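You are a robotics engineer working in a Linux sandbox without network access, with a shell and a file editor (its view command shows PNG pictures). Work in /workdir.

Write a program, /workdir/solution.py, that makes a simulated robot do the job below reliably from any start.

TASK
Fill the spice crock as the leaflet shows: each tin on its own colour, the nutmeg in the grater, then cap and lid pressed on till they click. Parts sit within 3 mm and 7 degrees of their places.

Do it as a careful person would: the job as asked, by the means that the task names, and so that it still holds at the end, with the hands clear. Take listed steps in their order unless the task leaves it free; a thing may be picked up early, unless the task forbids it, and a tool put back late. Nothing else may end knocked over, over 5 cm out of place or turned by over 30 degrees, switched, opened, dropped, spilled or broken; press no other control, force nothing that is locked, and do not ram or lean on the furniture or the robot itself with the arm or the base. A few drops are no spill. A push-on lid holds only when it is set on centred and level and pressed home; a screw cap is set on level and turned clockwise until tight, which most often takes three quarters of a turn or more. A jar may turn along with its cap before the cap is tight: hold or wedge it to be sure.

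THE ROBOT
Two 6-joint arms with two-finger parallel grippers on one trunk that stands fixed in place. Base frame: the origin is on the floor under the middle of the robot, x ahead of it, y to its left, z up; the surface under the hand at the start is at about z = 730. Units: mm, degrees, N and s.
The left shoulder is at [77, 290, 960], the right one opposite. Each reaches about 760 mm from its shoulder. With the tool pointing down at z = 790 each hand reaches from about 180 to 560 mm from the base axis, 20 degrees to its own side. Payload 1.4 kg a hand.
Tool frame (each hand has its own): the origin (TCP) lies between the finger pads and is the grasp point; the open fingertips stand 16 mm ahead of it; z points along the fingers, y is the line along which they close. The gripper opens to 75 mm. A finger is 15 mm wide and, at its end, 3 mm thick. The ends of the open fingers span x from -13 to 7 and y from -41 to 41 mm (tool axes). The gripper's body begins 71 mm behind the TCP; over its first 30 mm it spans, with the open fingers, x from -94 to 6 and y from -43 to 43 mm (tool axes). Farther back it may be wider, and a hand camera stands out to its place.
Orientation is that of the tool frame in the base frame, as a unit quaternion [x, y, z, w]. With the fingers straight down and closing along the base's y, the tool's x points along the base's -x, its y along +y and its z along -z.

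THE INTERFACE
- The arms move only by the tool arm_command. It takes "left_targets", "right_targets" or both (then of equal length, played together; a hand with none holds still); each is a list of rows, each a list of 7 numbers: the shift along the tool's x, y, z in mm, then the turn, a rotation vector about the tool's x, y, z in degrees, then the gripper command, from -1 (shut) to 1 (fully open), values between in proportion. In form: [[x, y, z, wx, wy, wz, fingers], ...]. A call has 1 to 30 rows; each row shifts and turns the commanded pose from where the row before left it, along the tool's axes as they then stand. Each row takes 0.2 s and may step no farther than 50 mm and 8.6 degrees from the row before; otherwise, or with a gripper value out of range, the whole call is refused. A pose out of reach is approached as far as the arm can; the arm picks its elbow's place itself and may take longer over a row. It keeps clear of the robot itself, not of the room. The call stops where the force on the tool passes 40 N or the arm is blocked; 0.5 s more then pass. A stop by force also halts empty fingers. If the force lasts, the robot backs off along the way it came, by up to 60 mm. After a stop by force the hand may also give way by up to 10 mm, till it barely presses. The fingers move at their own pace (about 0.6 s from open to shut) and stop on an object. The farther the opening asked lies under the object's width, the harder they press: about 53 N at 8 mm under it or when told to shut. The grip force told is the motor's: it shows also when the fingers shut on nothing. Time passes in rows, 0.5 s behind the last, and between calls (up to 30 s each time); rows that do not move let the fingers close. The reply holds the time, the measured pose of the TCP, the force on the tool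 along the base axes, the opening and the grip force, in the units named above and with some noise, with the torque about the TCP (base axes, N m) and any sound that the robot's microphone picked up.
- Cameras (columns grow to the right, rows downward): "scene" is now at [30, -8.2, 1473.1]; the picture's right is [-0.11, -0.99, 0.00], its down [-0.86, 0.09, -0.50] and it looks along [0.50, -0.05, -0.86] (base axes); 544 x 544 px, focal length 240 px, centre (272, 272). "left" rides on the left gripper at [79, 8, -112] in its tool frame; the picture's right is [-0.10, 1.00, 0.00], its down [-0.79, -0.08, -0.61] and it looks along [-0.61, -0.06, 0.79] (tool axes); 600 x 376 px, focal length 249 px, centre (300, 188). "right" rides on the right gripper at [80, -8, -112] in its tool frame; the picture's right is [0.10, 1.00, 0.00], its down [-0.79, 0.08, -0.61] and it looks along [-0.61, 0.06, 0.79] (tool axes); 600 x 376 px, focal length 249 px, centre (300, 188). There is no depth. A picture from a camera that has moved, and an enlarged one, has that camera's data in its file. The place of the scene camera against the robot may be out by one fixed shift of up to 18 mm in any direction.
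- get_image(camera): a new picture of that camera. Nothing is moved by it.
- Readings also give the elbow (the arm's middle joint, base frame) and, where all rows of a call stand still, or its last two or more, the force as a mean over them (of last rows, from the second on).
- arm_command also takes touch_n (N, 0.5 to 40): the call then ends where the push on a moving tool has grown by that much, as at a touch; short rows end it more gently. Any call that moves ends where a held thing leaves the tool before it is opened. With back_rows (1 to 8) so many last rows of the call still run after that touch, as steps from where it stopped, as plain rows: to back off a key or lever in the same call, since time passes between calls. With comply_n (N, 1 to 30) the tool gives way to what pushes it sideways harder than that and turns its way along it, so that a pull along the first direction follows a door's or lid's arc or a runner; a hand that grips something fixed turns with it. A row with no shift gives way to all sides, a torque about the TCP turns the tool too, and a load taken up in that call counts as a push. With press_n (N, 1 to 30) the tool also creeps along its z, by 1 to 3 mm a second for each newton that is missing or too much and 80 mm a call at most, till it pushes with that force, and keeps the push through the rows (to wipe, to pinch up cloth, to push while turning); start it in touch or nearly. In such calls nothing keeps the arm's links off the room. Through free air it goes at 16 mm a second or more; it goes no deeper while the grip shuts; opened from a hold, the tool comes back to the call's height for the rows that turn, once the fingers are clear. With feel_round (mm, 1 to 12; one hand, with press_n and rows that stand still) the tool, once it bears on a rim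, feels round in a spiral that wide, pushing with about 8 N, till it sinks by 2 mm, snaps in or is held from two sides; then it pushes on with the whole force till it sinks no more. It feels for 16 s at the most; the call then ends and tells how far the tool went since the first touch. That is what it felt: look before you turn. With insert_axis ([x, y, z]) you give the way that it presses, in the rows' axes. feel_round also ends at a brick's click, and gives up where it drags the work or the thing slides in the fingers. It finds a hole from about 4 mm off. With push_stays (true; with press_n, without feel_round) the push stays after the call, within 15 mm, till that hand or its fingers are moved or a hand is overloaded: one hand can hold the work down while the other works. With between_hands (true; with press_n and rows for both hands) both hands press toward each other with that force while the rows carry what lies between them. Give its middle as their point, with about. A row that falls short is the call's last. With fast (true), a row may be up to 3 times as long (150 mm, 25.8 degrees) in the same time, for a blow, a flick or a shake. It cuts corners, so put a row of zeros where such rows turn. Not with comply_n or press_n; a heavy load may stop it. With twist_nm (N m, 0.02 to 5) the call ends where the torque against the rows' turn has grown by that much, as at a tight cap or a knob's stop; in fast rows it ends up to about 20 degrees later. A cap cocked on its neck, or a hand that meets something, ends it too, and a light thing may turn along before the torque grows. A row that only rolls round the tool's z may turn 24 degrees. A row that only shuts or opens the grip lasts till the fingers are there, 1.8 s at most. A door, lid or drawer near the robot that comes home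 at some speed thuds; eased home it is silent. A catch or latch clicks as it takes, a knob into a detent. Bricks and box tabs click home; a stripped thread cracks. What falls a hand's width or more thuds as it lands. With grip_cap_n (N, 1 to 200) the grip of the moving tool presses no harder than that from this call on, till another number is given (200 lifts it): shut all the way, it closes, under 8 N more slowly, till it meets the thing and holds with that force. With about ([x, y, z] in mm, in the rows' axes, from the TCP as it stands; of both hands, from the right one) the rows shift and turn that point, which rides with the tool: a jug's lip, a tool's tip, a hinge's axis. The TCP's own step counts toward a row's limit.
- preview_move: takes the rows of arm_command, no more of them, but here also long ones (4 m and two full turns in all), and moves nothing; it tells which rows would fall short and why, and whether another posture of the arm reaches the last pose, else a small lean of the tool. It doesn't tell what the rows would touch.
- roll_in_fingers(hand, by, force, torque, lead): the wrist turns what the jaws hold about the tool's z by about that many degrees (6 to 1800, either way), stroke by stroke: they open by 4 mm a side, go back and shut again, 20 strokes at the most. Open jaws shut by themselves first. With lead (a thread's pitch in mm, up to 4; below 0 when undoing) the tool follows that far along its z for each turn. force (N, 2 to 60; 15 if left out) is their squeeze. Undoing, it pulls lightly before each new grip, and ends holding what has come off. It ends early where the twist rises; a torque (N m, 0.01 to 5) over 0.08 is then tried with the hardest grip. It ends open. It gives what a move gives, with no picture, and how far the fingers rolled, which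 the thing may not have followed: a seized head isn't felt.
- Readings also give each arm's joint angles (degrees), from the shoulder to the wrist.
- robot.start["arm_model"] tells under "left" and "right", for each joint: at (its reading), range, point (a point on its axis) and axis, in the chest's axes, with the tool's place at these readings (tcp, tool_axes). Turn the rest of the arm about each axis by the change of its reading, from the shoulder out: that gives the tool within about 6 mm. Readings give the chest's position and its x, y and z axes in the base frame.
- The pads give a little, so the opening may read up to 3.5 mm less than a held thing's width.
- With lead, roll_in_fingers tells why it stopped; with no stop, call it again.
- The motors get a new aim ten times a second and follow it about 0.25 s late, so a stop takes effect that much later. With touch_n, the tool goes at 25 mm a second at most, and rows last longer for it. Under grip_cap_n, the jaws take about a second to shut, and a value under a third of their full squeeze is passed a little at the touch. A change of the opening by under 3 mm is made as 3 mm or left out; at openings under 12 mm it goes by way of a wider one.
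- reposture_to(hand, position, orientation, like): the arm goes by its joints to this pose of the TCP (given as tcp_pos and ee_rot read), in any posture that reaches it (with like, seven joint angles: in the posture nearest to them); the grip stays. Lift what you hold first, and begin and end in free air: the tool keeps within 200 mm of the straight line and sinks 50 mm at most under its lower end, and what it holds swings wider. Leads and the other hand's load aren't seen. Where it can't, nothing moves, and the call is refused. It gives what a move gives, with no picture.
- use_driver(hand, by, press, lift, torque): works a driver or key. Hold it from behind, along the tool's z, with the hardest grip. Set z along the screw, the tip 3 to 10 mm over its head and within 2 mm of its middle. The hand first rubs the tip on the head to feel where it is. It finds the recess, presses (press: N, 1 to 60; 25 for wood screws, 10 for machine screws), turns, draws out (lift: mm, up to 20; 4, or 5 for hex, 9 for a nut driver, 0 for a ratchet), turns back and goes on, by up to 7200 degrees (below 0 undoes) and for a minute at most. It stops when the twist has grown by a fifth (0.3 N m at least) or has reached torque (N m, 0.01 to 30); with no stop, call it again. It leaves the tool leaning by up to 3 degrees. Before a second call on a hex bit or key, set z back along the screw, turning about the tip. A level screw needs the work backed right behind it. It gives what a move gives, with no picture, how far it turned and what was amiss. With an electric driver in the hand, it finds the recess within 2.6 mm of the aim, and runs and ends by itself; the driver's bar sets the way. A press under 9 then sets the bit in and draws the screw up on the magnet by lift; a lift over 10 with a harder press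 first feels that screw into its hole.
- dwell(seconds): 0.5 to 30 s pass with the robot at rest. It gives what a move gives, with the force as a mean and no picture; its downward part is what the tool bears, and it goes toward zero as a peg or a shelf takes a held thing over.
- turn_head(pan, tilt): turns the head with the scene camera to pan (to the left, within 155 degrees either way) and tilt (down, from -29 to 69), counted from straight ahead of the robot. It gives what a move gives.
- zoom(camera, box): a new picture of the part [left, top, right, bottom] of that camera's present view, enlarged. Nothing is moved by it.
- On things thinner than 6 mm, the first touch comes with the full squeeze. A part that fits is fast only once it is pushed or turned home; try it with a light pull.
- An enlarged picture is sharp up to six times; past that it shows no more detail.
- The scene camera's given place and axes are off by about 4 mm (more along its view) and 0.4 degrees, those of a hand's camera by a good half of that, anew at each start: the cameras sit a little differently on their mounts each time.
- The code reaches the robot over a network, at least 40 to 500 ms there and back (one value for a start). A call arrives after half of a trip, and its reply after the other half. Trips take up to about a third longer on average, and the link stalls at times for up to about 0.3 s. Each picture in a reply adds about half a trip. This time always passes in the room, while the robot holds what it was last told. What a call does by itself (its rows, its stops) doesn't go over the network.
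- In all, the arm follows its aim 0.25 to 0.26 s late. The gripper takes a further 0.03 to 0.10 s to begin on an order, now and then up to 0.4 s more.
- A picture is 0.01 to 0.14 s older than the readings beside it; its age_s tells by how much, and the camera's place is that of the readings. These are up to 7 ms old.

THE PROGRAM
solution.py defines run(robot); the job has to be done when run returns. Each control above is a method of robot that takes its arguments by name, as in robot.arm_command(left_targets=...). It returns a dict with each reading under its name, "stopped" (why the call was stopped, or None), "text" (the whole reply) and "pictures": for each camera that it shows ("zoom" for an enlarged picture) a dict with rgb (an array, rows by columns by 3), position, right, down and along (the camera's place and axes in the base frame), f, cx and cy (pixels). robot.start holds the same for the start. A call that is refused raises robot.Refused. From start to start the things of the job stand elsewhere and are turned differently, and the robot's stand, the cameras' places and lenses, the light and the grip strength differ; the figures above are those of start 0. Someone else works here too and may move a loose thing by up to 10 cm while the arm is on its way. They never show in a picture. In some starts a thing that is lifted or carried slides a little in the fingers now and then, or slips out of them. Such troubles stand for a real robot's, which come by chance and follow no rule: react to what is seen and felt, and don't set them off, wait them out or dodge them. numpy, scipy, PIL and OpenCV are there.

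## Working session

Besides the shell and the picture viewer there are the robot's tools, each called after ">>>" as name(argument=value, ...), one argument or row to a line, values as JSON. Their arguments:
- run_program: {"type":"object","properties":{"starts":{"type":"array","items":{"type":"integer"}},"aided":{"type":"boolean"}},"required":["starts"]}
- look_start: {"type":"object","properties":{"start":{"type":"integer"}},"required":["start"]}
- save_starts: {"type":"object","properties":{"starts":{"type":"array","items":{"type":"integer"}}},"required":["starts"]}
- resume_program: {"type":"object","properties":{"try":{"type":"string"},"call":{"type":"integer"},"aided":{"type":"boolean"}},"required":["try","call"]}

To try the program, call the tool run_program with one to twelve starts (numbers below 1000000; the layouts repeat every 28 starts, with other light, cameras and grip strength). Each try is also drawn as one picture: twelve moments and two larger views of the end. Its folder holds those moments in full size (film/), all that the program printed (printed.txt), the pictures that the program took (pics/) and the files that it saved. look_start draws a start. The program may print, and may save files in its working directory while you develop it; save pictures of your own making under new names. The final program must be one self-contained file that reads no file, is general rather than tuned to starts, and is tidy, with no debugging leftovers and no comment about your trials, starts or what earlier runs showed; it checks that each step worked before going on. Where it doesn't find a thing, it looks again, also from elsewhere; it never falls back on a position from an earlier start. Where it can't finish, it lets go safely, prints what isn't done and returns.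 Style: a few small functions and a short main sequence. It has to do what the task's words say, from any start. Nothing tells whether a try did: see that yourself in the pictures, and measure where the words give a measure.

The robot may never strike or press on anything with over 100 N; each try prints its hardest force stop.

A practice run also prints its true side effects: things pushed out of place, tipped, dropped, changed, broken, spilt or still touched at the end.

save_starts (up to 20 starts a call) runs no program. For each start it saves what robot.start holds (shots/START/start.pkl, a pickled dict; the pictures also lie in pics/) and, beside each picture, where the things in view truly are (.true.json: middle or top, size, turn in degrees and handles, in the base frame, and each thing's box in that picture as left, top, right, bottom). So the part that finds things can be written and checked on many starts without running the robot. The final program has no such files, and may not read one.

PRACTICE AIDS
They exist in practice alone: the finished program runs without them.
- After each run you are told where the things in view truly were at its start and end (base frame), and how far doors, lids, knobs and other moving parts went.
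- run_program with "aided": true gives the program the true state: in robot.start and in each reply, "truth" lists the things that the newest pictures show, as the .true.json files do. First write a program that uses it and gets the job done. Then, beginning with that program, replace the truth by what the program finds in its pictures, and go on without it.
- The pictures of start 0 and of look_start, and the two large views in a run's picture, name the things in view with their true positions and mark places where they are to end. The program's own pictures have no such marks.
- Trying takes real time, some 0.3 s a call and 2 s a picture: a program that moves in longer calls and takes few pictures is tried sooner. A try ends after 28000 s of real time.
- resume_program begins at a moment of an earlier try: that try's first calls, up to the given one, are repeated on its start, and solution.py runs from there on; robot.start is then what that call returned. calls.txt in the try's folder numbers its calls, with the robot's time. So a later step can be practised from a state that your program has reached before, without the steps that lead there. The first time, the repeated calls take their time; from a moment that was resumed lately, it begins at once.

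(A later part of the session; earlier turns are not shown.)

>>> run_program(
  starts=[89,110,112,114,115,119,122,125],
  aided=true,
)

```text
start 89: the program ran to its end; ended at 1229 s after 598 calls; force stops 0; side effects: none; picture: runs/025_start89/film.png
truly, at the start (base frame, mm): round spice crock middle [523.0, -60.0, 759.0], turned -90.0 degrees; paprika wedge tin middle [468.0, -284.0, 764.0], turned -115.0 degrees; ginger wedge tin middle [577.0, -395.0, 764.0], turned -150.0 degrees; bay wedge tin middle [372.0, -381.0, 752.0], turned -172.0 degrees; turmeric wedge tin middle [578.0, -219.0, 764.0], turned 170.0 degrees; sumac wedge tin middle [473.0, -529.0, 764.0], turned 10.0 degrees; mace wedge tin middle [576.0, -313.0, 764.0], turned 135.0 degrees; juniper wedge tin middle [575.0, -543.0, 761.0], turned -101.0 degrees; cloves wedge tin middle [360.0, -275.0, 752.0], turned 29.0 degrees; nutmeg grater middle [673.0, 376.0, 745.0], turned 85.0 degrees; whole nutmeg middle [499.0, 325.0, 752.0], turned 22.0 degrees; grater cap middle [443.0, 361.0, 749.0], turned -139.0 degrees; spice crock lid middle [558.0, 180.0, 775.0], turned 5.0 degrees
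truly, at the end (base frame, mm): round spice crock middle [526.0, -61.0, 759.0], turned -90.0 degrees; turmeric wedge tin middle [563.0, -22.0, 772.0], turned 45.0 degrees; nutmeg grater middle [526.0, -60.0, 771.0], turned 64.0 degrees; whole nutmeg middle [528.0, -61.0, 764.0], turned -19.0 degrees; grater cap middle [526.0, -60.0, 789.0], turned -123.0 degrees; spice crock lid middle [526.0, -61.0, 803.0], turned -140.0 degrees
Looking again: the cap is not where it was.
Looking again: DROP.
Looking again: DROP.
Looking again: DROP.
Looking again: DROP.
Looking again: DROP.
Looking again: DROP.
Looking again: DROP.
The crock is filled and closed.

start 110: the program ran to its end; ended at 3993 s after 945 calls; force stops 0; side effects: none; picture: runs/025_start110/film.png
truly, at the start (base frame, mm): round spice crock middle [472.0, -12.0, 759.0], turned -90.0 degrees; paprika wedge tin middle [389.0, -328.0, 764.0], turned 81.0 degrees; ginger wedge tin middle [526.0, -346.0, 764.0], turned -150.0 degrees; bay wedge tin middle [330.0, -235.0, 752.0], turned -138.0 degrees; turmeric wedge tin middle [527.0, -171.0, 764.0], turned 170.0 degrees; sumac wedge tin middle [354.0, -469.0, 761.0], turned -112.0 degrees; mace wedge tin middle [525.0, -264.0, 764.0], turned 135.0 degrees; juniper wedge tin middle [527.0, -438.0, 764.0], turned -170.0 degrees; cloves wedge tin middle [428.0, -172.0, 764.0], turned 160.0 degrees; nutmeg grater middle [340.0, 466.0, 746.0], turned -95.0 degrees; whole nutmeg middle [436.0, 448.0, 752.0], turned 97.0 degrees; grater cap middle [543.0, 401.0, 749.0], turned -20.0 degrees; spice crock lid middle [476.0, 210.0, 775.0], turned -90.0 degrees; grey work board middle [476.0, -12.0, 738.0], turned -90.0 degrees
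truly, at the end (base frame, mm): round spice crock middle [472.0, -11.0, 759.0], turned -90.0 degrees; paprika wedge tin middle [472.0, -63.0, 772.0], turned -90.0 degrees; ginger wedge tin middle [509.0, -48.0, 772.0], turned -45.0 degrees; bay wedge tin middle [525.0, -11.0, 772.0], turned 0.0 degrees; turmeric wedge tin middle [426.0, -119.0, 760.0], turned 137.0 degrees; mace wedge tin middle [435.0, 26.0, 772.0], turned 135.0 degrees; juniper wedge tin middle [419.0, -10.0, 772.0], turned 180.0 degrees; cloves wedge tin middle [436.0, -49.0, 772.0], turned -135.0 degrees; nutmeg grater middle [473.0, -11.0, 771.0], turned 45.0 degrees; whole nutmeg middle [474.0, -10.0, 764.0], turned 40.0 degrees; grater cap middle [473.0, -11.0, 789.0], turned -46.0 degrees; spice crock lid middle [472.0, -11.0, 803.0], turned -139.0 degrees
Looking again: DROP.
Looking again: DROP.
Looking again: DROP.
  return _methods._mean(a, axis=axis, dtype=dtype,
  ret = um.true_divide(
Looking again: the turmeric is not where it was.
Looking again: the turmeric is not where it was.
Looking again: the turmeric is not where it was.
Looking again: the turmeric is not where it was.
Looking again: the turmeric is not where it was.
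Looking again: the turmeric is not where it was.
Looking again: no grasp takes the turmeric to its seat.
Looking again: the turmeric is not where it was.
Looking again: the turmeric is not where it was.
Looking again: the turmeric is not where it was.
Looking again: DROP.
Looking again: DROP.
Looking again: DROP.
Looking again: DROP.
Looking again: DROP.
Looking again: DROP.
Looking again: no grasp takes the turmeric to its seat.
Looking again: no grasp takes the turmeric to its seat.
Looking again: no grasp takes the turmeric to its seat.
Looking again: no grasp takes the turmeric to its seat.
Looking again: no grasp takes the turmeric to its seat.
Looking again: no grasp takes the turmeric to its seat.
Looking again: no grasp takes the turmeric to its seat.
Looking again: no grasp takes the turmeric to its seat.
Looking again: no grasp takes the turmeric to its seat.
Looking again: the turmeric is not to be seen.
Looking again: the turmeric is not to be seen.
Stopped: the same step fails again and again. Not in place: turmeric.

start 112: the program ran to its end; ended at 1059 s after 522 calls; force stops 0; side effects: none; picture: runs/025_start112/film.png
truly, at the start (base frame, mm): round spice crock middle [473.0, -10.0, 759.0], turned -90.0 degrees; paprika wedge tin middle [325.0, -212.0, 752.0], turned 14.0 degrees; ginger wedge tin middle [527.0, -345.0, 764.0], turned -150.0 degrees; bay wedge tin middle [411.0, -311.0, 764.0], turned 91.0 degrees; turmeric wedge tin middle [528.0, -169.0, 764.0], turned 170.0 degrees; sumac wedge tin middle [395.0, -463.0, 764.0], turned 32.0 degrees; mace wedge tin middle [526.0, -263.0, 764.0], turned 135.0 degrees; juniper wedge tin middle [574.0, -437.0, 764.0], turned -90.0 degrees; cloves wedge tin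 middle [422.0, -207.0, 764.0], turned 140.0 degrees; nutmeg grater middle [537.0, 437.0, 763.0], turned 24.0 degrees; whole nutmeg middle [534.0, 389.0, 752.0], turned -67.0 degrees; grater cap middle [396.0, 386.0, 749.0], turned -45.0 degrees; spice crock lid middle [477.0, 212.0, 775.0], turned -90.0 degrees; grey work board middle [477.0, -10.0, 738.0], turned -90.0 degrees
truly, at the end (base frame, mm): round spice crock middle [473.0, -10.0, 759.0], turned -90.0 degrees; paprika wedge tin middle [474.0, -62.0, 772.0], turned -90.0 degrees; ginger wedge tin middle [510.0, -46.0, 772.0], turned -45.0 degrees; bay wedge tin middle [527.0, -9.0, 772.0], turned 0.0 degrees; turmeric wedge tin middle [512.0, 27.0, 772.0], turned 45.0 degrees; mace wedge tin middle [436.0, 29.0, 772.0], turned 135.0 degrees; juniper wedge tin middle [420.0, -9.0, 772.0], turned -179.0 degrees; cloves wedge tin middle [437.0, -47.0, 772.0], turned -135.0 degrees; nutmeg grater middle [474.0, -10.0, 771.0], turned -40.0 degrees; whole nutmeg middle [476.0, -9.0, 764.0], turned -101.0 degrees; grater cap middle [474.0, -10.0, 789.0], turned -123.0 degrees; spice crock lid middle [473.0, -10.0, 803.0], turned -151.0 degrees
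Looking again: DROP.
Looking again: the cap is not where it was.
Looking again: DROP.
Looking again: DROP.
Looking again: DROP.
Looking again: DROP.
Looking again: DROP.
Looking again: DROP.
Looking again: DROP.
Looking again: DROP.
The crock is filled and closed.

start 114: the program ran to its end; ended at 3745 s after 955 calls; force stops 0; side effects: none; picture: runs/025_start114/film.png
truly, at the start (base frame, mm): round spice crock middle [473.0, -10.0, 759.0], turned -90.0 degrees; paprika wedge tin middle [328.0, -283.0, 752.0], turned 170.0 degrees; ginger wedge tin middle [527.0, -345.0, 764.0], turned -150.0 degrees; bay wedge tin middle [429.0, -351.0, 764.0], turned 150.0 degrees; turmeric wedge tin middle [528.0, -169.0, 764.0], turned 170.0 degrees; sumac wedge tin middle [406.0, -492.0, 762.0], turned -154.0 degrees; mace wedge tin middle [526.0, -263.0, 764.0], turned 135.0 degrees; juniper wedge tin middle [571.0, -505.0, 757.0], turned 161.0 degrees; cloves wedge tin middle [423.0, -240.0, 764.0], turned -45.0 degrees; nutmeg grater middle [541.0, 427.0, 763.0], turned 1.0 degrees; whole nutmeg middle [454.0, 369.0, 752.0], turned 11.0 degrees; spice crock lid middle [477.0, 212.0, 775.0], turned -90.0 degrees; grey work board middle [477.0, -10.0, 738.0], turned -90.0 degrees
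truly, at the end (base frame, mm): round spice crock middle [473.0, -10.0, 759.0], turned -90.0 degrees; paprika wedge tin middle [473.0, -62.0, 772.0], turned -90.0 degrees; ginger wedge tin middle [512.0, -47.0, 772.0], turned -45.0 degrees; bay wedge tin middle [248.0, 49.0, 748.0], turned 135.0 degrees; turmeric wedge tin middle [511.0, 29.0, 772.0], turned 46.0 degrees; mace wedge tin middle [436.0, 27.0, 772.0], turned 135.0 degrees; juniper wedge tin middle [419.0, -9.0, 772.0], turned 180.0 degrees; cloves wedge tin middle [436.0, -46.0, 772.0], turned -135.0 degrees; nutmeg grater middle [473.0, -11.0, 771.0], turned -110.0 degrees; whole nutmeg middle [474.0, -13.0, 764.0], turned -59.0 degrees; spice crock lid middle [473.0, -10.0, 803.0], turned -114.0 degrees
Looking again: the grater is not where it was.
Looking again: DROP.
Looking again: the cap is not where it was.
Looking again: the cap is not in the fingers.
Looking again: the cap is not in the fingers.
Looking again: the cap is not in the fingers.
Looking again: the cap is not where it was.
  return _methods._mean(a, axis=axis, dtype=dtype,
  ret = um.true_divide(
Looking again: DROP.
Looking again: stopped in row 27 (left hand): the held thing left the tool; the commanded pose is now the measured one.
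Looking again: DROP.
Looking again: no grasp takes the bay to its seat.
Looking again: no grasp takes the bay to its seat.
Looking again: the bay is not in the fingers.
Looking again: the bay is not where it was.
Looking again: the bay is not where it was.
Looking again: the bay is not where it was.
Looking again: the bay is not to be seen.
Looking again: the bay is not to be seen.
Looking again: the bay is not to be seen.
Looking again: the bay is not to be seen.
Looking again: DROP.
Looking again: DROP.
Looking again: DROP.
Looking again: no grasp takes the bay to its seat.
Looking again: no grasp takes the bay to its seat.
Looking again: no grasp takes the bay to its seat.
Looking again: no grasp takes the bay to its seat.
Looking again: the bay is not to be seen.
Looking again: the bay is not to be seen.
Looking again: the bay is not to be seen.
Looking again: the bay is not to be seen.
Looking again: the bay is not to be seen.
Looking again: the bay is not to be seen.
Looking again: the bay is not to be seen.
Stopped: the same step fails again and again. Not in place: bay.

start 115: the program ran to its end; ended at 1506 s after 628 calls; force stops 0; side effects: none; picture: runs/025_start115/film.png
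truly, at the start (base frame, mm): round spice crock middle [480.0, -16.0, 759.0], turned -90.0 degrees; paprika wedge tin middle [429.0, -183.0, 764.0], turned 42.0 degrees; ginger wedge tin middle [536.0, -351.0, 764.0], turned -150.0 degrees; bay wedge tin middle [438.0, -358.0, 764.0], turned 150.0 degrees; turmeric wedge tin middle [536.0, -175.0, 764.0], turned 170.0 degrees; sumac wedge tin middle [408.0, -444.0, 764.0], turned -179.0 degrees; mace wedge tin middle [534.0, -269.0, 764.0], turned 135.0 degrees; juniper wedge tin middle [514.0, -476.0, 764.0], turned 21.0 degrees; cloves wedge tin middle [311.0, -324.0, 752.0], turned 27.0 degrees; nutmeg grater middle [507.0, 395.0, 763.0], turned -97.0 degrees; whole nutmeg middle [559.0, 399.0, 752.0], turned 117.0 degrees; grater cap middle [434.0, 432.0, 749.0], turned -103.0 degrees; spice crock lid middle [482.0, 206.0, 775.0], turned -90.0 degrees; grey work board middle [484.0, -16.0, 738.0], turned -90.0 degrees
truly, at the end (base frame, mm): round spice crock middle [485.0, -19.0, 759.0], turned -90.0 degrees; paprika wedge tin middle [485.0, -71.0, 772.0], turned -90.0 degrees; ginger wedge tin middle [522.0, -56.0, 772.0], turned -45.0 degrees; bay wedge tin middle [539.0, -18.0, 772.0], turned 0.0 degrees; turmeric wedge tin middle [523.0, 19.0, 772.0], turned 46.0 degrees; mace wedge tin middle [448.0, 18.0, 772.0], turned 136.0 degrees; juniper wedge tin middle [432.0, -18.0, 772.0], turned -180.0 degrees; cloves wedge tin middle [447.0, -57.0, 772.0], turned -136.0 degrees; nutmeg grater middle [485.0, -20.0, 771.0], turned 170.0 degrees; whole nutmeg middle [486.0, -19.0, 764.0], turned 93.0 degrees; grater cap middle [485.0, -20.0, 789.0], turned -179.0 degrees; spice crock lid middle [485.0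, -19.0, 803.0], turned 126.0 degrees
Looking again: DROP.
Looking again: the grater is not where it was.
Looking again: the grater is not where it was.
Looking again: the grater is not where it was.
  return _methods._mean(a, axis=axis, dtype=dtype,
  ret = um.true_divide(
Looking again: DROP.
Looking again: DROP.
Looking again: DROP.
Looking again: DROP.
Looking again: DROP.
Looking again: DROP.
Looking again: DROP.
The crock is filled and closed.

start 119: the program ran to its end; ended at 7587 s after 2205 calls; force stops 1, the hardest at 40 N; side effects: none; picture: runs/025_start119/film.png
truly, at the start (base frame, mm): round spice crock middle [473.0, 40.0, 759.0], turned -90.0 degrees; paprika wedge tin middle [415.0, -275.0, 764.0], turned 172.0 degrees; ginger wedge tin middle [527.0, -295.0, 764.0], turned -150.0 degrees; bay wedge tin middle [324.0, -235.0, 752.0], turned -83.0 degrees; turmeric wedge tin middle [528.0, -119.0, 764.0], turned 170.0 degrees; sumac wedge tin middle [410.0, -427.0, 764.0], turned 15.0 degrees; mace wedge tin middle [526.0, -213.0, 764.0], turned 135.0 degrees; juniper wedge tin middle [502.0, -428.0, 764.0], turned 69.0 degrees; cloves wedge tin middle [348.0, -144.0, 759.0], turned -28.0 degrees; nutmeg grater middle [394.0, 465.0, 763.0], turned -122.0 degrees; whole nutmeg middle [582.0, 452.0, 752.0], turned 30.0 degrees; grater cap middle [514.0, 519.0, 745.0], turned 53.0 degrees; spice crock lid middle [477.0, 262.0, 775.0], turned -90.0 degrees; grey work board middle [477.0, 40.0, 738.0], turned -90.0 degrees; spice crock leaflet middle [742.0, 103.0, 863.0], turned -97.0 degrees
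truly, at the end (base frame, mm): round spice crock middle [444.0, 61.0, 759.0], turned -89.0 degrees; paprika wedge tin middle [444.0, 8.0, 772.0], turned -89.0 degrees; ginger wedge tin middle [468.0, -264.0, 764.0], turned 111.0 degrees; bay wedge tin middle [500.0, 71.0, 790.0], turned 3.0 degrees; turmeric wedge tin middle [482.0, 100.0, 772.0], turned 47.0 degrees; sumac wedge tin middle [443.0, 113.0, 772.0], turned 91.0 degrees; mace wedge tin middle [406.0, 97.0, 772.0], turned 137.0 degrees; juniper wedge tin middle [393.0, 60.0, 772.0], turned -178.0 degrees; cloves wedge tin middle [409.0, 24.0, 772.0], turned -134.0 degrees; nutmeg grater middle [443.0, 61.0, 771.0], turned -116.0 degrees; whole nutmeg middle [734.0, 452.0, 740.0], turned 149.0 degrees; grater cap middle [443.0, 61.0, 789.0], turned -76.0 degrees; spice crock lid middle [624.0, -78.0, 772.0], turned 163.0 degrees
  return _methods._mean(a, axis=axis, dtype=dtype,
  ret = um.true_divide(
Looking again: the nutmeg is not where it was.
Looking again: the nutmeg is not where it was.
Looking again: the nutmeg is not where it was.
Looking again: the nutmeg is not where it was.
Looking again: no grasp takes the nutmeg to its seat.
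Looking again: the nutmeg is not where it was.
Looking again: no grasp takes the nutmeg to its seat.
Looking again: no grasp takes the nutmeg to its seat.
Looking again: no grasp takes the nutmeg to its seat.
Looking again: the nutmeg is not where it was.
Looking again: the nutmeg is not where it was.
Looking again: the turmeric is not where it was.
Looking again: DROP.
Looking again: the bay is not where it was.
Looking again: the bay is not where it was.
Looking again: the bay is not where it was.
Looking again: the bay is not where it was.
Looking again: the bay is not where it was.
Looking again: the bay is not where it was.
Looking again: the bay is not where it was.
Looking again: no grasp takes the bay to its seat.
Looking again: the bay is not where it was.
Looking again: the bay is not where it was.
Looking again: the crock is not where it was.
Looking again: the left arm falls short.
Looking again: the ginger does not go in.
Looking again: the ginger does not go in.
Looking again: the crock is not where it was.
Looking again: the ginger does not go in.
Looking again: the ginger does not go in.
Looking again: the ginger does not go in.
Looking again: stopped in row 8 (right hand): the force on the tool passed its limit at 40 N (the readings are from after the stop); the commanded pose is now the measured one.
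Looking again: DROP.
Looking again: DROP.
Looking again: DROP.
Looking again: the lid does not go in.
Looking again: the lid does not go in.
Looking again: the lid does not go in.
Looking again: the lid does not go in.
Looking again: the lid does not go in.
Looking again: the lid has moved in the fingers.
Looking again: the left arm falls short.
Looking again: the lid does not go in.
Looking again: the lid does not go in.
Looking again: the lid has moved in the fingers.
Stopped: the same step fails again and again. Not in place: nutmeg, bay, ginger, lid.

start 122: the program ran to its end; ended at 8854 s after 2409 calls; force stops 3, the hardest at 46 N; side effects: none; picture: runs/025_start122/film.png
truly, at the start (base frame, mm): round spice crock middle [472.0, -1.0, 759.0], turned -90.0 degrees; paprika wedge tin middle [371.0, -345.0, 764.0], turned -65.0 degrees; ginger wedge tin middle [528.0, -336.0, 764.0], turned -150.0 degrees; bay wedge tin middle [320.0, -225.0, 752.0], turned 97.0 degrees; turmeric wedge tin middle [528.0, -160.0, 764.0], turned 170.0 degrees; sumac wedge tin middle [388.0, -447.0, 764.0], turned -40.0 degrees; mace wedge tin middle [526.0, -254.0, 764.0], turned 135.0 degrees; juniper wedge tin middle [529.0, -428.0, 764.0], turned -170.0 degrees; cloves wedge tin middle [436.0, -179.0, 764.0], turned -4.0 degrees; nutmeg grater middle [503.0, 432.0, 763.0], turned 18.0 degrees; whole nutmeg middle [379.0, 420.0, 752.0], turned 170.0 degrees; grater cap middle [427.0, 474.0, 747.0], turned 6.0 degrees; spice crock lid middle [475.0, 221.0, 775.0], turned -90.0 degrees; grey work board middle [476.0, -1.0, 738.0], turned -90.0 degrees
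truly, at the end (base frame, mm): round spice crock middle [488.0, 19.0, 759.0], turned -62.0 degrees; paprika wedge tin middle [329.0, -347.0, 748.0], turned -89.0 degrees; ginger wedge tin middle [379.0, -350.0, 764.0], turned -64.0 degrees; bay wedge tin middle [539.0, 3.0, 772.0], turned -17.0 degrees; turmeric wedge tin middle [535.0, 44.0, 772.0], turned 28.0 degrees; sumac wedge tin middle [505.0, 70.0, 772.0], turned 72.0 degrees; mace wedge tin middle [463.0, 66.0, 772.0], turned 119.0 degrees; juniper wedge tin middle [535.0, -254.0, 764.0], turned 138.0 degrees; cloves wedge tin middle [364.0, -216.0, 762.0], turned -176.0 degrees; nutmeg grater middle [519.0, -34.0, 765.0], turned 50.0 degrees; whole nutmeg middle [460.0, 4.0, 760.0], turned 155.0 degrees; grater cap middle [437.0, 35.0, 757.0], turned -158.0 degrees; spice crock lid middle [488.0, 19.0, 803.0], turned -130.0 degrees
ain: the ginger does not go in.
Looking again: the ginger does not go in.
Looking again: the ginger does not go in.
Looking again: the ginger does not go in.
Looking again: the ginger does not go in.
Looking again: the ginger does not go in.
Looking again: the ginger does not go in.
Looking again: the ginger does not go in.
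Looking again: the ginger does not go in.
Looking again: no grasp takes the paprika to its seat.
Looking again: no grasp takes the paprika to its seat.
Looking again: stopped in row 6 (right hand): the force on the tool passed its limit at 43 N (the readings are from after the stop); the commanded pose is now the measured one.
Looking again: the paprika is not where it was.
Looking again: no grasp takes the paprika to its seat.
Looking again: the paprika is not where it was.
Looking again: the paprika is not where it was.
Looking again: the paprika is not to be seen.
Looking again: the paprika is not to be seen.
Looking again: the paprika is not to be seen.
Looking again: DROP.
Looking again: the cloves does not go in.
Looking again: the right arm falls short.
Looking again: the right arm falls short.
Looking again: the cloves does not go in.
Looking again: the cloves does not go in.
Looking again: the cloves does not go in.
Looking again: the cloves does not go in.
Looking again: the cloves does not go in.
Looking again: the cloves does not go in.
Looking again: the juniper does not go in.
Looking again: the juniper does not go in.
Looking again: the juniper does not go in.
Looking again: the juniper does not go in.
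Looking again: the juniper does not go in.
Looking again: the juniper does not go in.
Looking again: the juniper does not go in.
Looking again: the juniper does not go in.
Looking again: the juniper does not go in.
Looking again: DROP.
Looking again: no grasp takes the grater to its seat.
Looking again: no grasp takes the grater to its seat.
Looking again: no grasp takes the grater to its seat.
Looking again: no grasp takes the grater to its seat.
Looking again: no grasp takes the grater to its seat.
Looking again: no grasp takes the grater to its seat.
Looking again: no grasp takes the grater to its seat.
Looking again: no grasp takes the grater to its seat.
Looking again: no grasp takes the grater to its seat.
Looking again: no grasp takes the grater to its seat.
Looking again: no grasp takes the grater to its seat.
Stopped: the same step fails again and again. Not in place: cap, ginger, paprika, cloves, juniper, grater.

start 125: the program ran to its end; ended at 3882 s after 1463 calls; force stops 0; side effects: none; picture: runs/025_start125/film.png
truly, at the start (base frame, mm): round spice crock middle [487.0, -71.0, 759.0], turned -90.0 degrees; paprika wedge tin middle [323.0, -330.0, 752.0], turned -30.0 degrees; ginger wedge tin middle [538.0, -406.0, 764.0], turned -150.0 degrees; bay wedge tin middle [440.0, -412.0, 764.0], turned 150.0 degrees; turmeric wedge tin middle [540.0, -231.0, 764.0], turned 170.0 degrees; sumac wedge tin middle [426.0, -537.0, 764.0], turned 83.0 degrees; mace wedge tin middle [538.0, -324.0, 764.0], turned 135.0 degrees; juniper wedge tin middle [574.0, -536.0, 764.0], turned 170.0 degrees; cloves wedge tin middle [416.0, -234.0, 764.0], turned -6.0 degrees; nutmeg grater middle [429.0, 299.0, 763.0], turned -90.0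 degrees; whole nutmeg middle [399.0, 387.0, 752.0], turned 105.0 degrees; grater cap middle [534.0, 333.0, 749.0], turned 56.0 degrees; spice crock lid middle [493.0, 151.0, 775.0], turned -90.0 degrees; grey work board middle [491.0, -71.0, 738.0], turned -90.0 degrees
truly, at the end (base frame, mm): round spice crock middle [491.0, -70.0, 759.0], turned -90.0 degrees; paprika wedge tin middle [491.0, -123.0, 772.0], turned -89.0 degrees; ginger wedge tin middle [528.0, -107.0, 772.0], turned -45.0 degrees; bay wedge tin middle [545.0, -69.0, 772.0], turned 1.0 degrees; turmeric wedge tin middle [529.0, -32.0, 772.0], turned 45.0 degrees; sumac wedge tin middle [490.0, -16.0, 772.0], turned 90.0 degrees; mace wedge tin middle [453.0, -31.0, 772.0], turned 134.0 degrees; juniper wedge tin middle [438.0, -70.0, 772.0], turned 179.0 degrees; cloves wedge tin middle [453.0, -107.0, 772.0], turned -134.0 degrees; nutmeg grater middle [490.0, -70.0, 771.0], turned -94.0 degrees; whole nutmeg middle [492.0, -69.0, 764.0], turned 125.0 degrees; grater cap middle [477.0, -212.0, 749.0], turned -19.0 degrees; spice crock lid middle [491.0, -70.0, 803.0], turned -97.0 degrees
Looking again: DROP.
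Looking again: the nutmeg is not in the fingers.
Looking again: DROP.
Looking again: the cap does not go in.
Looking again: the cap does not go in.
Looking again: the cap does not go in.
Looking again: the cap is not where it was.
Looking again: the cap does not go in.
Looking again: the cap does not go in.
Looking again: the cap does not go in.
Looking again: the cap does not go in.
Looking again: the cap does not go in.
Looking again: DROP.
Looking again: DROP.
Looking again: DROP.
Looking again: DROP.
Looking again: DROP.
Looking again: DROP.
Looking again: DROP.
Looking again: no grasp takes the cap to its seat.
Looking again: no grasp takes the cap to its seat.
Looking again: no grasp takes the cap to its seat.
Looking again: no grasp takes the cap to its seat.
Looking again: no grasp takes the cap to its seat.
  return _methods._mean(a, axis=axis, dtype=dtype,
  ret = um.true_divide(
Looking again: no grasp takes the cap to its seat.
Looking again: no grasp takes the cap to its seat.
Looking again: no grasp takes the cap to its seat.
Looking again: no grasp takes the cap to its seat.
Looking again: no grasp takes the cap to its seat.
Looking again: no grasp takes the cap to its seat.
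Stopped: the same step fails again and again. Not in place: cap.
```

```bash
cd /workdir
for s in 89 110 112 114 115 119 122 125; do echo "== $s $(grep 'END.*real' runs/025_start$s/log.txt)"; awk '/^ *DROP/{d=$2" "$4" h"$(NF-5)} /^ *DROP/{match($0,/[0-9-]+ high/); h=substr($0,RSTART,RLENGTH); d=$2" at "$4" "h; w=1; next} w&&/^plan ->|^stays_in|TROUBLE no grasp|not to be seen/{print "  ",d,"=>",substr($0,1,95); w=0}' runs/025_start$s/log.txt | sed 's/  */ /g'; done
```

```text
== 89 END 1227.1 real 2326.123781442642 cpu 250.482013623 MB 409
 cap at 0.39 20 high => plan -> cap true [-126. 253.] z737.0 t0 seen tilt0.2 yaw0.3 right lean 38 pick q[ 58 24 46 
 turmeric at 0.52 13 high => plan -> turmeric true r218.6 z752.0 t0 seen tilt0.3 yaw65.9 right lean 32 pick q[ 48 61 108 7
 bay at 0.67 8 high => plan -> bay true r309.6 z752.0 t0 seen tilt0.5 yaw-83.5 right lean -14 pick q[ 3 69 125 46 
 juniper at 0.20 9 high => plan -> juniper true r226.6 z752.0 t0 seen tilt0.6 yaw-68.0 right lean 14 pick q[ 42 62 105 4
 mace at 1.00 81 high => stays_in -> mace True true r50.9 z772.0 t0
 sumac at 0.82 77 high => plan -> sumac true r63.9 z808.0 t37 seen tilt36.8 yaw84.2 right lean -14 pick q[19 43 59 36 -1 
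 lid at 0.75 74 high => plan -> lid true [-112. 45.] z792.0 t18 seen tilt17.6 yaw0.7 right lean 26 pick q[ 42 51 71
== 110 END 3983.5 real 8651.046869754791 cpu 3363.841116677 MB 561
 grater at 0.30 55 high => plan -> grater true [-65. 347.] z763.0 t0 seen tilt0.7 yaw1.2 left lean 26 pick q[ 7 71 119 
 cap at 1.00 69 high => plan -> cap true [0. 1.] z790.0 t0 seen tilt0.1 yaw-0.1 right lean 26 pick q[34 45 68 47 4 -9]
 turmeric at 0.30 62 high => plan -> turmeric true r110.7 z767.0 t64 seen tilt89.5 yaw-47.7 right lean 85 pick q[ 29 30 46
 ginger at 0.16 67 high => plan -> ginger true r299.4 z764.0 t0 seen tilt0.6 yaw-159.2 right lean 26 pick q[ 2 47 75 4
 paprika at 0.33 16 high => plan -> paprika true r301.2 z752.0 t0 seen tilt0.1 yaw-175.2 right lean 20 pick q[ 13 79 130 
 cloves at 0.61 45 high => plan -> cloves true r254.2 z752.0 t0 seen tilt0.8 yaw-130.4 left lean 26 pick q[-66 53 90 63
 juniper at 0.96 75 high => plan -> juniper true r56.0 z786.0 t34 seen tilt34.3 yaw156.5 right lean 38 pick q[34 36 51 19 
 mace at 0.82 79 high => plan -> mace true r35.4 z812.0 t26 seen tilt25.5 yaw141.8 left lean 32 pick q[-46 44 56 29 
 sumac at 0.56 28 high => plan -> sumac true r207.0 z764.0 t0 seen tilt0.6 yaw2.2 right lean 26 pick q[ 15 51 83 41 -2
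== 112 END 1056.6 real 2021.0969717502594 cpu 235.136848554 MB 373
 nutmeg at 0.40 59 high => plan -> nutmeg true [213. 315.] z740.0 t88 seen tilt0.0 yaw0.2 left lean 38 pick q[ 3 23 45 
 cap at 0.93 72 high => plan -> cap true [13. 34.] z776.0 t3 seen tilt3.4 yaw1.2 right lean 26 pick q[39 40 58 43 -1 1
 turmeric at 0.48 57 high => plan -> turmeric true r190.1 z752.0 t0 seen tilt1.0 yaw-78.3 left lean 26 pick q[-53 42 69 4
 bay at 1.00 82 high => stays_in -> bay True true r54.0 z772.0 t0
 cloves at 1.00 81 high => stays_in -> cloves False true r51.9 z782.0 t19
 juniper at 0.74 67 high => plan -> juniper true r139.4 z761.0 t17 seen tilt17.4 yaw-154.2 right lean 14 pick q[ 41 71 121
 mace at 0.35 52 high => plan -> mace true r161.4 z764.0 t0 seen tilt0.3 yaw135.8 right lean 20 pick q[ 15 42 65 36 
 sumac at 0.24 21 high => plan -> sumac true r372.1 z764.0 t0 seen tilt0.7 yaw45.8 right lean 26 pick q[-11 59 98 67 
 lid at 0.46 74 high => plan -> lid true [ 20. 142.] z801.0 t16 seen tilt16.3 yaw3.2 left lean 26 pick q[-21 57 81 3
== 114 END 3738.5 real 7503.482643127441 cpu 2431.427924974 MB 533
 cap at 0.43 43 high => plan -> cap true [124. 224.] z744.0 t22 seen tilt34.1 yaw-2.3 right lean 38 pick q[15 36 54 20 
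 turmeric at 0.31 8 high => plan -> turmeric true r198.3 z752.0 t0 seen tilt1.5 yaw-5.3 left lean 26 pick q[-55 56 95 57
 bay at 0.73 55 high => TROUBLE no grasp takes the bay to its seat
 ginger at 1.00 75 high => stays_in -> ginger True true r53.8 z772.0 t0
 juniper at 0.46 29 high => plan -> juniper true r236.5 z764.0 t0 seen tilt0.9 yaw157.3 right lean 14 pick q[ 8 59 96 4
 mace at 1.00 80 high => stays_in -> mace True true r52.3 z772.0 t0
== 115 END 1503.5 real 3062.3066284656525 cpu 406.234729255 MB 411
 grater at 0.33 55 high => plan -> grater true [ 91. 322.] z758.0 t90 seen tilt90.4 yaw-95.1 right lean 130 pick q[ 10 19
 cap at 0.25 35 high => plan -> cap true [ 3. 378.] z751.0 t7 seen tilt0.8 yaw-0.6 left lean 32 pick q[ 11 57 107 83
 turmeric at 0.26 65 high => plan -> turmeric true r140.3 z779.0 t42 seen tilt26.4 yaw148.4 right lean 32 pick q[ 27 67 107
 ginger at 0.97 79 high => stays_in -> ginger True true r56.6 z786.0 t35
 juniper at 0.19 47 high => plan -> juniper true r386.4 z764.0 t0 seen tilt0.8 yaw47.2 right lean 14 pick q[-12 52 83 41
 mace at 0.60 55 high => plan -> mace true r158.8 z752.0 t0 seen tilt0.4 yaw134.4 left lean 14 pick q[-55 39 63 41 
 sumac at 0.43 34 high => plan -> sumac true r290.3 z764.0 t0 seen tilt0.6 yaw165.4 right lean 26 pick q[ -6 50 81 30 
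 lid at 0.68 72 high => plan -> lid true [17. 80.] z801.0 t17 seen tilt17.1 yaw-1.4 left lean 32 pick q[-31 51 66 31
== 119 END 7586.5 real 16350.163871765137 cpu 2996.658475812 MB 701
 grater at 0.85 54 high => plan -> grater true [-35. 41.] z770.0 t77 seen tilt80.3 yaw-56.5 right lean 44 pick q[27 18 37
 bay at 0.95 70 high => plan -> bay true r50.5 z784.0 t79 seen tilt89.6 yaw3.3 left lean -48 pick q[-14 31 48 22 -43
 ginger at 0.22 66 high => plan -> ginger true r138.9 z773.0 t90 seen tilt90.9 yaw169.3 right lean -48 pick q[ 19 52 92 
 paprika at 1.00 74 high => plan -> paprika true r346.1 z764.0 t0 seen tilt1.5 yaw171.9 right lean 26 pick q[ 6 67 109 6
 juniper at 0.27 54 high => plan -> juniper true r389.6 z764.0 t0 seen tilt0.6 yaw93.2 right lean 26 pick q[ 0 45 71 38
 mace at 0.91 84 high => plan -> mace true r58.1 z790.0 t38 seen tilt38.5 yaw-113.9 left lean 14 pick q[ -11 63 106 
 lid at 0.97 82 high => plan -> lid true [-9. 14.] z806.0 t11 seen tilt10.9 yaw-0.1 right lean 32 pick q[ 47 45 55 3
== 122 END 8760.1 real 19125.042065143585 cpu 4207.128560304 MB 844
 grater at 1.00 53 high => stays_in -> grater False true [-1. -5.] z782.0 t19
 cap at 0.97 55 high => plan -> cap true [-40. 41.] z757.0 t180 seen tilt0.5 yaw0.8 right lean 26 pick q[ 46 34 53 
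 turmeric at 0.58 24 high => plan -> turmeric true r156.8 z752.0 t0 seen tilt0.8 yaw-105.5 left lean 32 pick q[-46 39 65 
 bay at 0.92 56 high => plan -> bay true r10.6 z789.0 t85 seen tilt84.9 yaw8.0 left lean -48 pick q[-26 44 68 45 -31
 ginger at 0.66 55 high => plan -> ginger true r211.4 z752.0 t0 seen tilt0.9 yaw-91.1 left lean 32 pick q[-57 41 72 61 
 cloves at 0.48 14 high => plan -> cloves true r194.4 z752.0 t0 seen tilt0.4 yaw-92.7 left lean 26 pick q[-57 45 75 56 
 juniper at 0.99 23 high => plan -> juniper true r445.5 z764.0 t0 seen tilt1.0 yaw-169.5 right lean 26 pick q[-18 43 69 
 mace at 0.96 58 high => stays_in -> mace True true r53.2 z772.0 t0
== 125 END 3877.3 real 8653.725906610489 cpu 811.994050808 MB 597
 nutmeg at 0.32 37 high => plan -> nutmeg true [ 0. 365.] z752.0 t5 seen tilt0.0 yaw0.1 left lean 32 pick q[ -4 59 110 
 cap at 0.33 57 high => plan -> cap true [105. 319.] z749.0 t180 seen tilt0.8 yaw0.1 left lean 32 pick q[-11 39 70 6
 turmeric at 0.90 75 high => plan -> turmeric true r39.0 z803.0 t34 seen tilt33.7 yaw40.4 left lean 44 pick q[-33 33 44 4
 ginger at 0.80 55 high => plan -> ginger true r157.8 z773.0 t90 seen tilt87.1 yaw5.5 right lean 85 pick q[ 1 24 36 22 12 
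 paprika at 1.00 79 high => stays_in -> paprika False true r55.0 z785.0 t22
 cloves at 1.00 78 high => stays_in -> cloves False true r53.7 z790.0 t39
 juniper at 0.79 58 high => plan -> juniper true r163.2 z761.0 t90 seen tilt89.0 yaw76.7 right lean 54 pick q[ 61 49 104 
 mace at 0.44 20 high => plan -> mace true r183.9 z752.0 t0 seen tilt0.4 yaw105.7 right lean 20 pick q[ 16 69 116 61 
 lid at 0.97 75 high => plan -> lid true [ 9. 12.] z804.0 t8 seen tilt7.9 yaw-2.0 right lean 26 pick q[31 48 59 30 -2 -
```

```bash
cd /workdir
echo "--- 115 ginger"; awk '/DROP ginger/{f=1} f&&n++<10' runs/025_start115/log.txt | cut -c1-170; echo "--- 114 cap"; awk '/DROP cap/{f=1} /plan -> turmeric/{f=0} f' runs/025_start114/log.txt | grep -v " crock 0\|PRINT\|CMD" | cut -c1-170 | sed 's/  */ /g'
```

```text
--- 115 ginger
  DROP ginger at 0.97 [517.4 -63.5 825.4] 79 high crock [474.2 -16.  746.9]
  set_fingers -> w 0.0
  TROUBLE DROP
PRINT Looking again: DROP.
[888 #345] let_go right ginger
v158 crock 0.54 [474.5 -15.9 746.9] tilt0.2 yaw0.6 moved [-0.1 -0.   0.   0.  -0.1  0. ]
v159 crock 0.53 [474.2 -15.9 746.9] tilt0.3 yaw0.6 moved [-0.1  0.   0.   0.  -0.   0. ]
v159 tin 0.36 [514.3 -56.9 754. ] tilt5.2 yaw-37.8 moved [ 0.5 -2.1  0.2 -3.6 -4.   6.6]
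stays_in -> ginger True true r56.6 z786.0 t35
survey -> v160 
--- 114 cap
 DROP cap at 0.43 [587.7 211.9 794.3] 43 high crock [463.6 -3.8 750.8]
 set_fingers -> w 0.0
 TROUBLE DROP
[290 #108] let_go left cap
survey -> v57 cap 0.31 [ 472.4 -141.5 790.2] tilt34.1 yaw-2.3
plan -> cap true [124. 224.] z744.0 t22 seen tilt34.1 yaw-2.3 right lean 38 pick q[15 36 54 20 1 33] s460 put [463.5 -3.7 788.8] q[31 51 86 70 11 -8] s378 final True
[300 #117] pick right cap
 v61 cap 0.25 [ 478.4 -145. 789.1] tilt37.3 yaw-4.8 moved [ 6. -3.5 -1.2 -0.3 3.4 -2.1]
 TROUBLE the cap is not where it was
survey -> v64 cap 0.27 [454.3 214.2 818.2] tilt0.5 yaw-0.1
plan -> cap true [124. 224.] z744.0 t22 seen tilt0.5 yaw-0.1 left lean 26 pick q[-13 64 95 55 0 3] s349 put [463.5 -3.7 788.8] q[-39 39 59 40 15 -32] s450 fin
[337 #126] pick left cap
 v68 cap 0.80 [483.1 214.6 775.3] tilt0.8 yaw-0.2 moved [ 28.8 0.4 -42.9 -0.3 0.2 -0.1]
 v69 cap 0.70 [486.2 213.2 780.5] tilt1.7 yaw-1.1 moved [ 3.1 -1.5 5.2 0.9 0.9 -0.9]
 reach -> off [-0.2 0.2 1.7 0.1 0.3 0.1]
 MOVED lid [477.0, 212.0, 775.0] [472.0, 215.0, 775.0] 0
 set_fingers -> w 0.0
 TROUBLE the cap is not in the fingers
[380 #134] let_go left cap
survey -> v72 lid 0.58 [463.4 221.4 751.1] tilt0.2 yaw2.3 | cap 0.27 [449.8 218.5 818.3] tilt0.5 yaw0.7
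plan -> cap true [124. 224.] z744.0 t22 seen tilt0.5 yaw0.7 left lean 26 pick q[-17 57 82 33 24 -68] s388 put [463.5 -3.7 788.8] q[-39 39 59 40 15 -32] s450 fina
[389 #143] pick left cap
 v76 cap 0.47 [464.7 229.5 784.6] tilt4.9 yaw-0.8 moved [ 14.9 11. -33.7 -4.6 1.9 -1.4]
 v77 cap 0.54 [469.2 234.1 782.1] tilt0.9 yaw-4.0 moved [ 4.5 4.6 -2.5 4.3 -1.6 -3.3]
 reach -> off [-0.9 0.5 0.9 0.1 0.3 -0.3]
 MOVED lid [472.0, 215.0, 775.0] [469.0, 209.0, 775.0] 0
 set_fingers -> w 0.0
 TROUBLE the cap is not in the fingers
[430 #151] let_go left cap
survey -> v80 lid 0.59 [459.9 215.3 751.2] tilt0.2 yaw3.3 | cap 0.28 [446.2 211.5 818.2] tilt1.0 yaw-3.7
plan -> cap true [124. 224.] z744.0 t22 seen tilt1.0 yaw-3.7 left lean 26 pick q[ -9 59 86 37 -22 65] s378 put [463.5 -3.7 788.8] q[-39 39 59 40 15 -32] s450 fin
[440 #160] pick left cap
 v84 cap 0.71 [464.6 197.4 780.5] tilt1.8 yaw-2.4 moved [ 18.4 -14.1 -37.8 -0.4 0.7 1.3]
 v85 cap 0.51 [464.2 193.7 782. ] tilt0.3 yaw-0.9 moved [-0.4 -3.7 1.5 0.1 -1.8 1.5]
 reach -> off [-1. 0.2 0.7 0.2 0.1 -0.2]
 MOVED lid [469.0, 209.0, 775.0] [466.0, 207.0, 775.0] 0
 set_fingers -> w 29.2
 MOVED lid [466.0, 207.0, 775.0] [463.0, 208.0, 796.0] 1
 TROUBLE the cap is not in the fingers
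[488 #169] let_go left cap
 MOVED lid [463.0, 208.0, 796.0] [462.0, 209.0, 775.0] 0
survey -> v88 lid 0.56 [453.8 214.7 751.2] tilt0.2 yaw3.0 | cap 0.26 [435.5 206.9 823.1] tilt15.2 yaw-1.8
plan -> cap true [124. 224.] z744.0 t22 seen tilt15.2 yaw-1.8 left lean 26 pick q[-12 56 78 27 9 -63] s400 put [463.5 -3.7 788.8] q[-39 39 59 40 15 -32] s450 fi
[501 #179] pick left cap
 v92 cap 0.33 [451.7 218.2 786.1] tilt10.8 yaw-0.7 moved [ 16.3 11.3 -37. 2.2 -5.1 0.9]
 TROUBLE the cap is not where it was
survey -> v95 cap 0.24 [585. 219.2 746.4] tilt23.7 yaw-1.2
survey -> v101 mace 0.71 [ 516.6 -248.9 751.5] tilt1.3 yaw134.3 | cap 0.25
plan -> cap true [124. 224.] z744.0 t22 seen tilt23.3 yaw-1.5 left lean 48 pick q[ -6 27 47 41 -14 17] s474 put [300. -0.7 745.3] q[-49 58 107 74 -9 21] s308 fi
[582 #198] pick left cap
 v105 cap 0.69 [584.2 220.2 740.1] tilt22.2 yaw-3.0 moved [-0.8 0.9 -6.2 -2.2 -1. -0.6]
 v106 cap 0.38 [584.8 220.2 739.7] tilt22.1 yaw3.6 moved [ 0.6 -0. -0.5 2. -0.1 5.7]
 reach -> off [ 4.9 0.4 1.2 0.2 -1.1 0.3]
 set_fingers -> w 36.4
 v107 cap 0.62 [588.9 223.3 763.4] tilt21.3 yaw8.0 moved [ 2.5 1.2 0.1 1.6 -1.4 3.5]
[630 #209] set_down left cap
 v108 cap 0.69 [295.6 3.1 773.8] tilt20.1 yaw-45.0 moved [-0. 0.2 0.2 -0.2 0.4 -1.1]
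survey -> v111 mace 0.65 [ 513. -255.3 751.4] tilt1.1 yaw134.3 | cap 0.64 [299.6 2.5 739.1] tilt0.9 yaw-44.8
plan -> cap true [-163. 5.] z737.0 t0 seen tilt0.9 yaw-44.8 right lean 20 pick q[ 47 54 100 63 7 -7] s332 put [463.5 -3.7 788.8] q[34 40 60 39 -4 24] s447 final 
[658 #222] pick right cap
 v114 cap 0.72 [299. 3.5 736.6] tilt1.0 yaw-39.8 moved [-0.6 1. -2.6 1.2 -0.8 5. ]
 v115 cap 0.72 [297.2 4.5 737.1] tilt1.1 yaw-40.0 moved [-1.8 1. 0.6 -0. 0.3 -0.2]
 reach -> off [ 0.2 0.3 0. 0. -0. -0.1]
 set_fingers -> w 36.4
 v116 cap 0.78 [299. 3. 763.5] tilt1.3 yaw-40.7 moved [-0. 0. 0.3 -0. 0. -0.6]
[687 #231] insert right cap
 v117 cap 0.68 [461. 0. 826.3] tilt0.8 yaw-91.3 moved [-0.5 -0.1 0.3 -0. -0. -1.8]
 v118 cap 0.67 [463.7 -8.7 811.2] tilt2.6 yaw-90.3 moved [-0.3 0.2 0.1 0.2 0.3 1.4]
 v119 cap 0.69 [462.4 -1. 808.2] tilt1.5 yaw-90.5 moved [-0. -0.2 0. -0.1 -0.1 -0.3]
 line_up -> [ 0.5 0.5 20. -1.1 -2.3] true [0. 0.] z809.0 t1
 press -> at [ 0.3 1.5 0. -1.1 -2.5] F[-0.2 -1.1 6. ]
 bend -> at [ 0.4 1.5 0. -1.1 -2.5] F[-0.7 -1.4 7.9]
 lower -> True cap [ 0.4 1.5 0. -1.1 -2.5]
v121 cap 0.67 [464.4 -3.1 788.7] tilt0.3 yaw-0.5 moved [ 0.8 0.6 -0.2 -0.1 0.3 -0.1]
stays_in -> cap True true [1. 1.] z789.0 t0
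survey -> v122 
```

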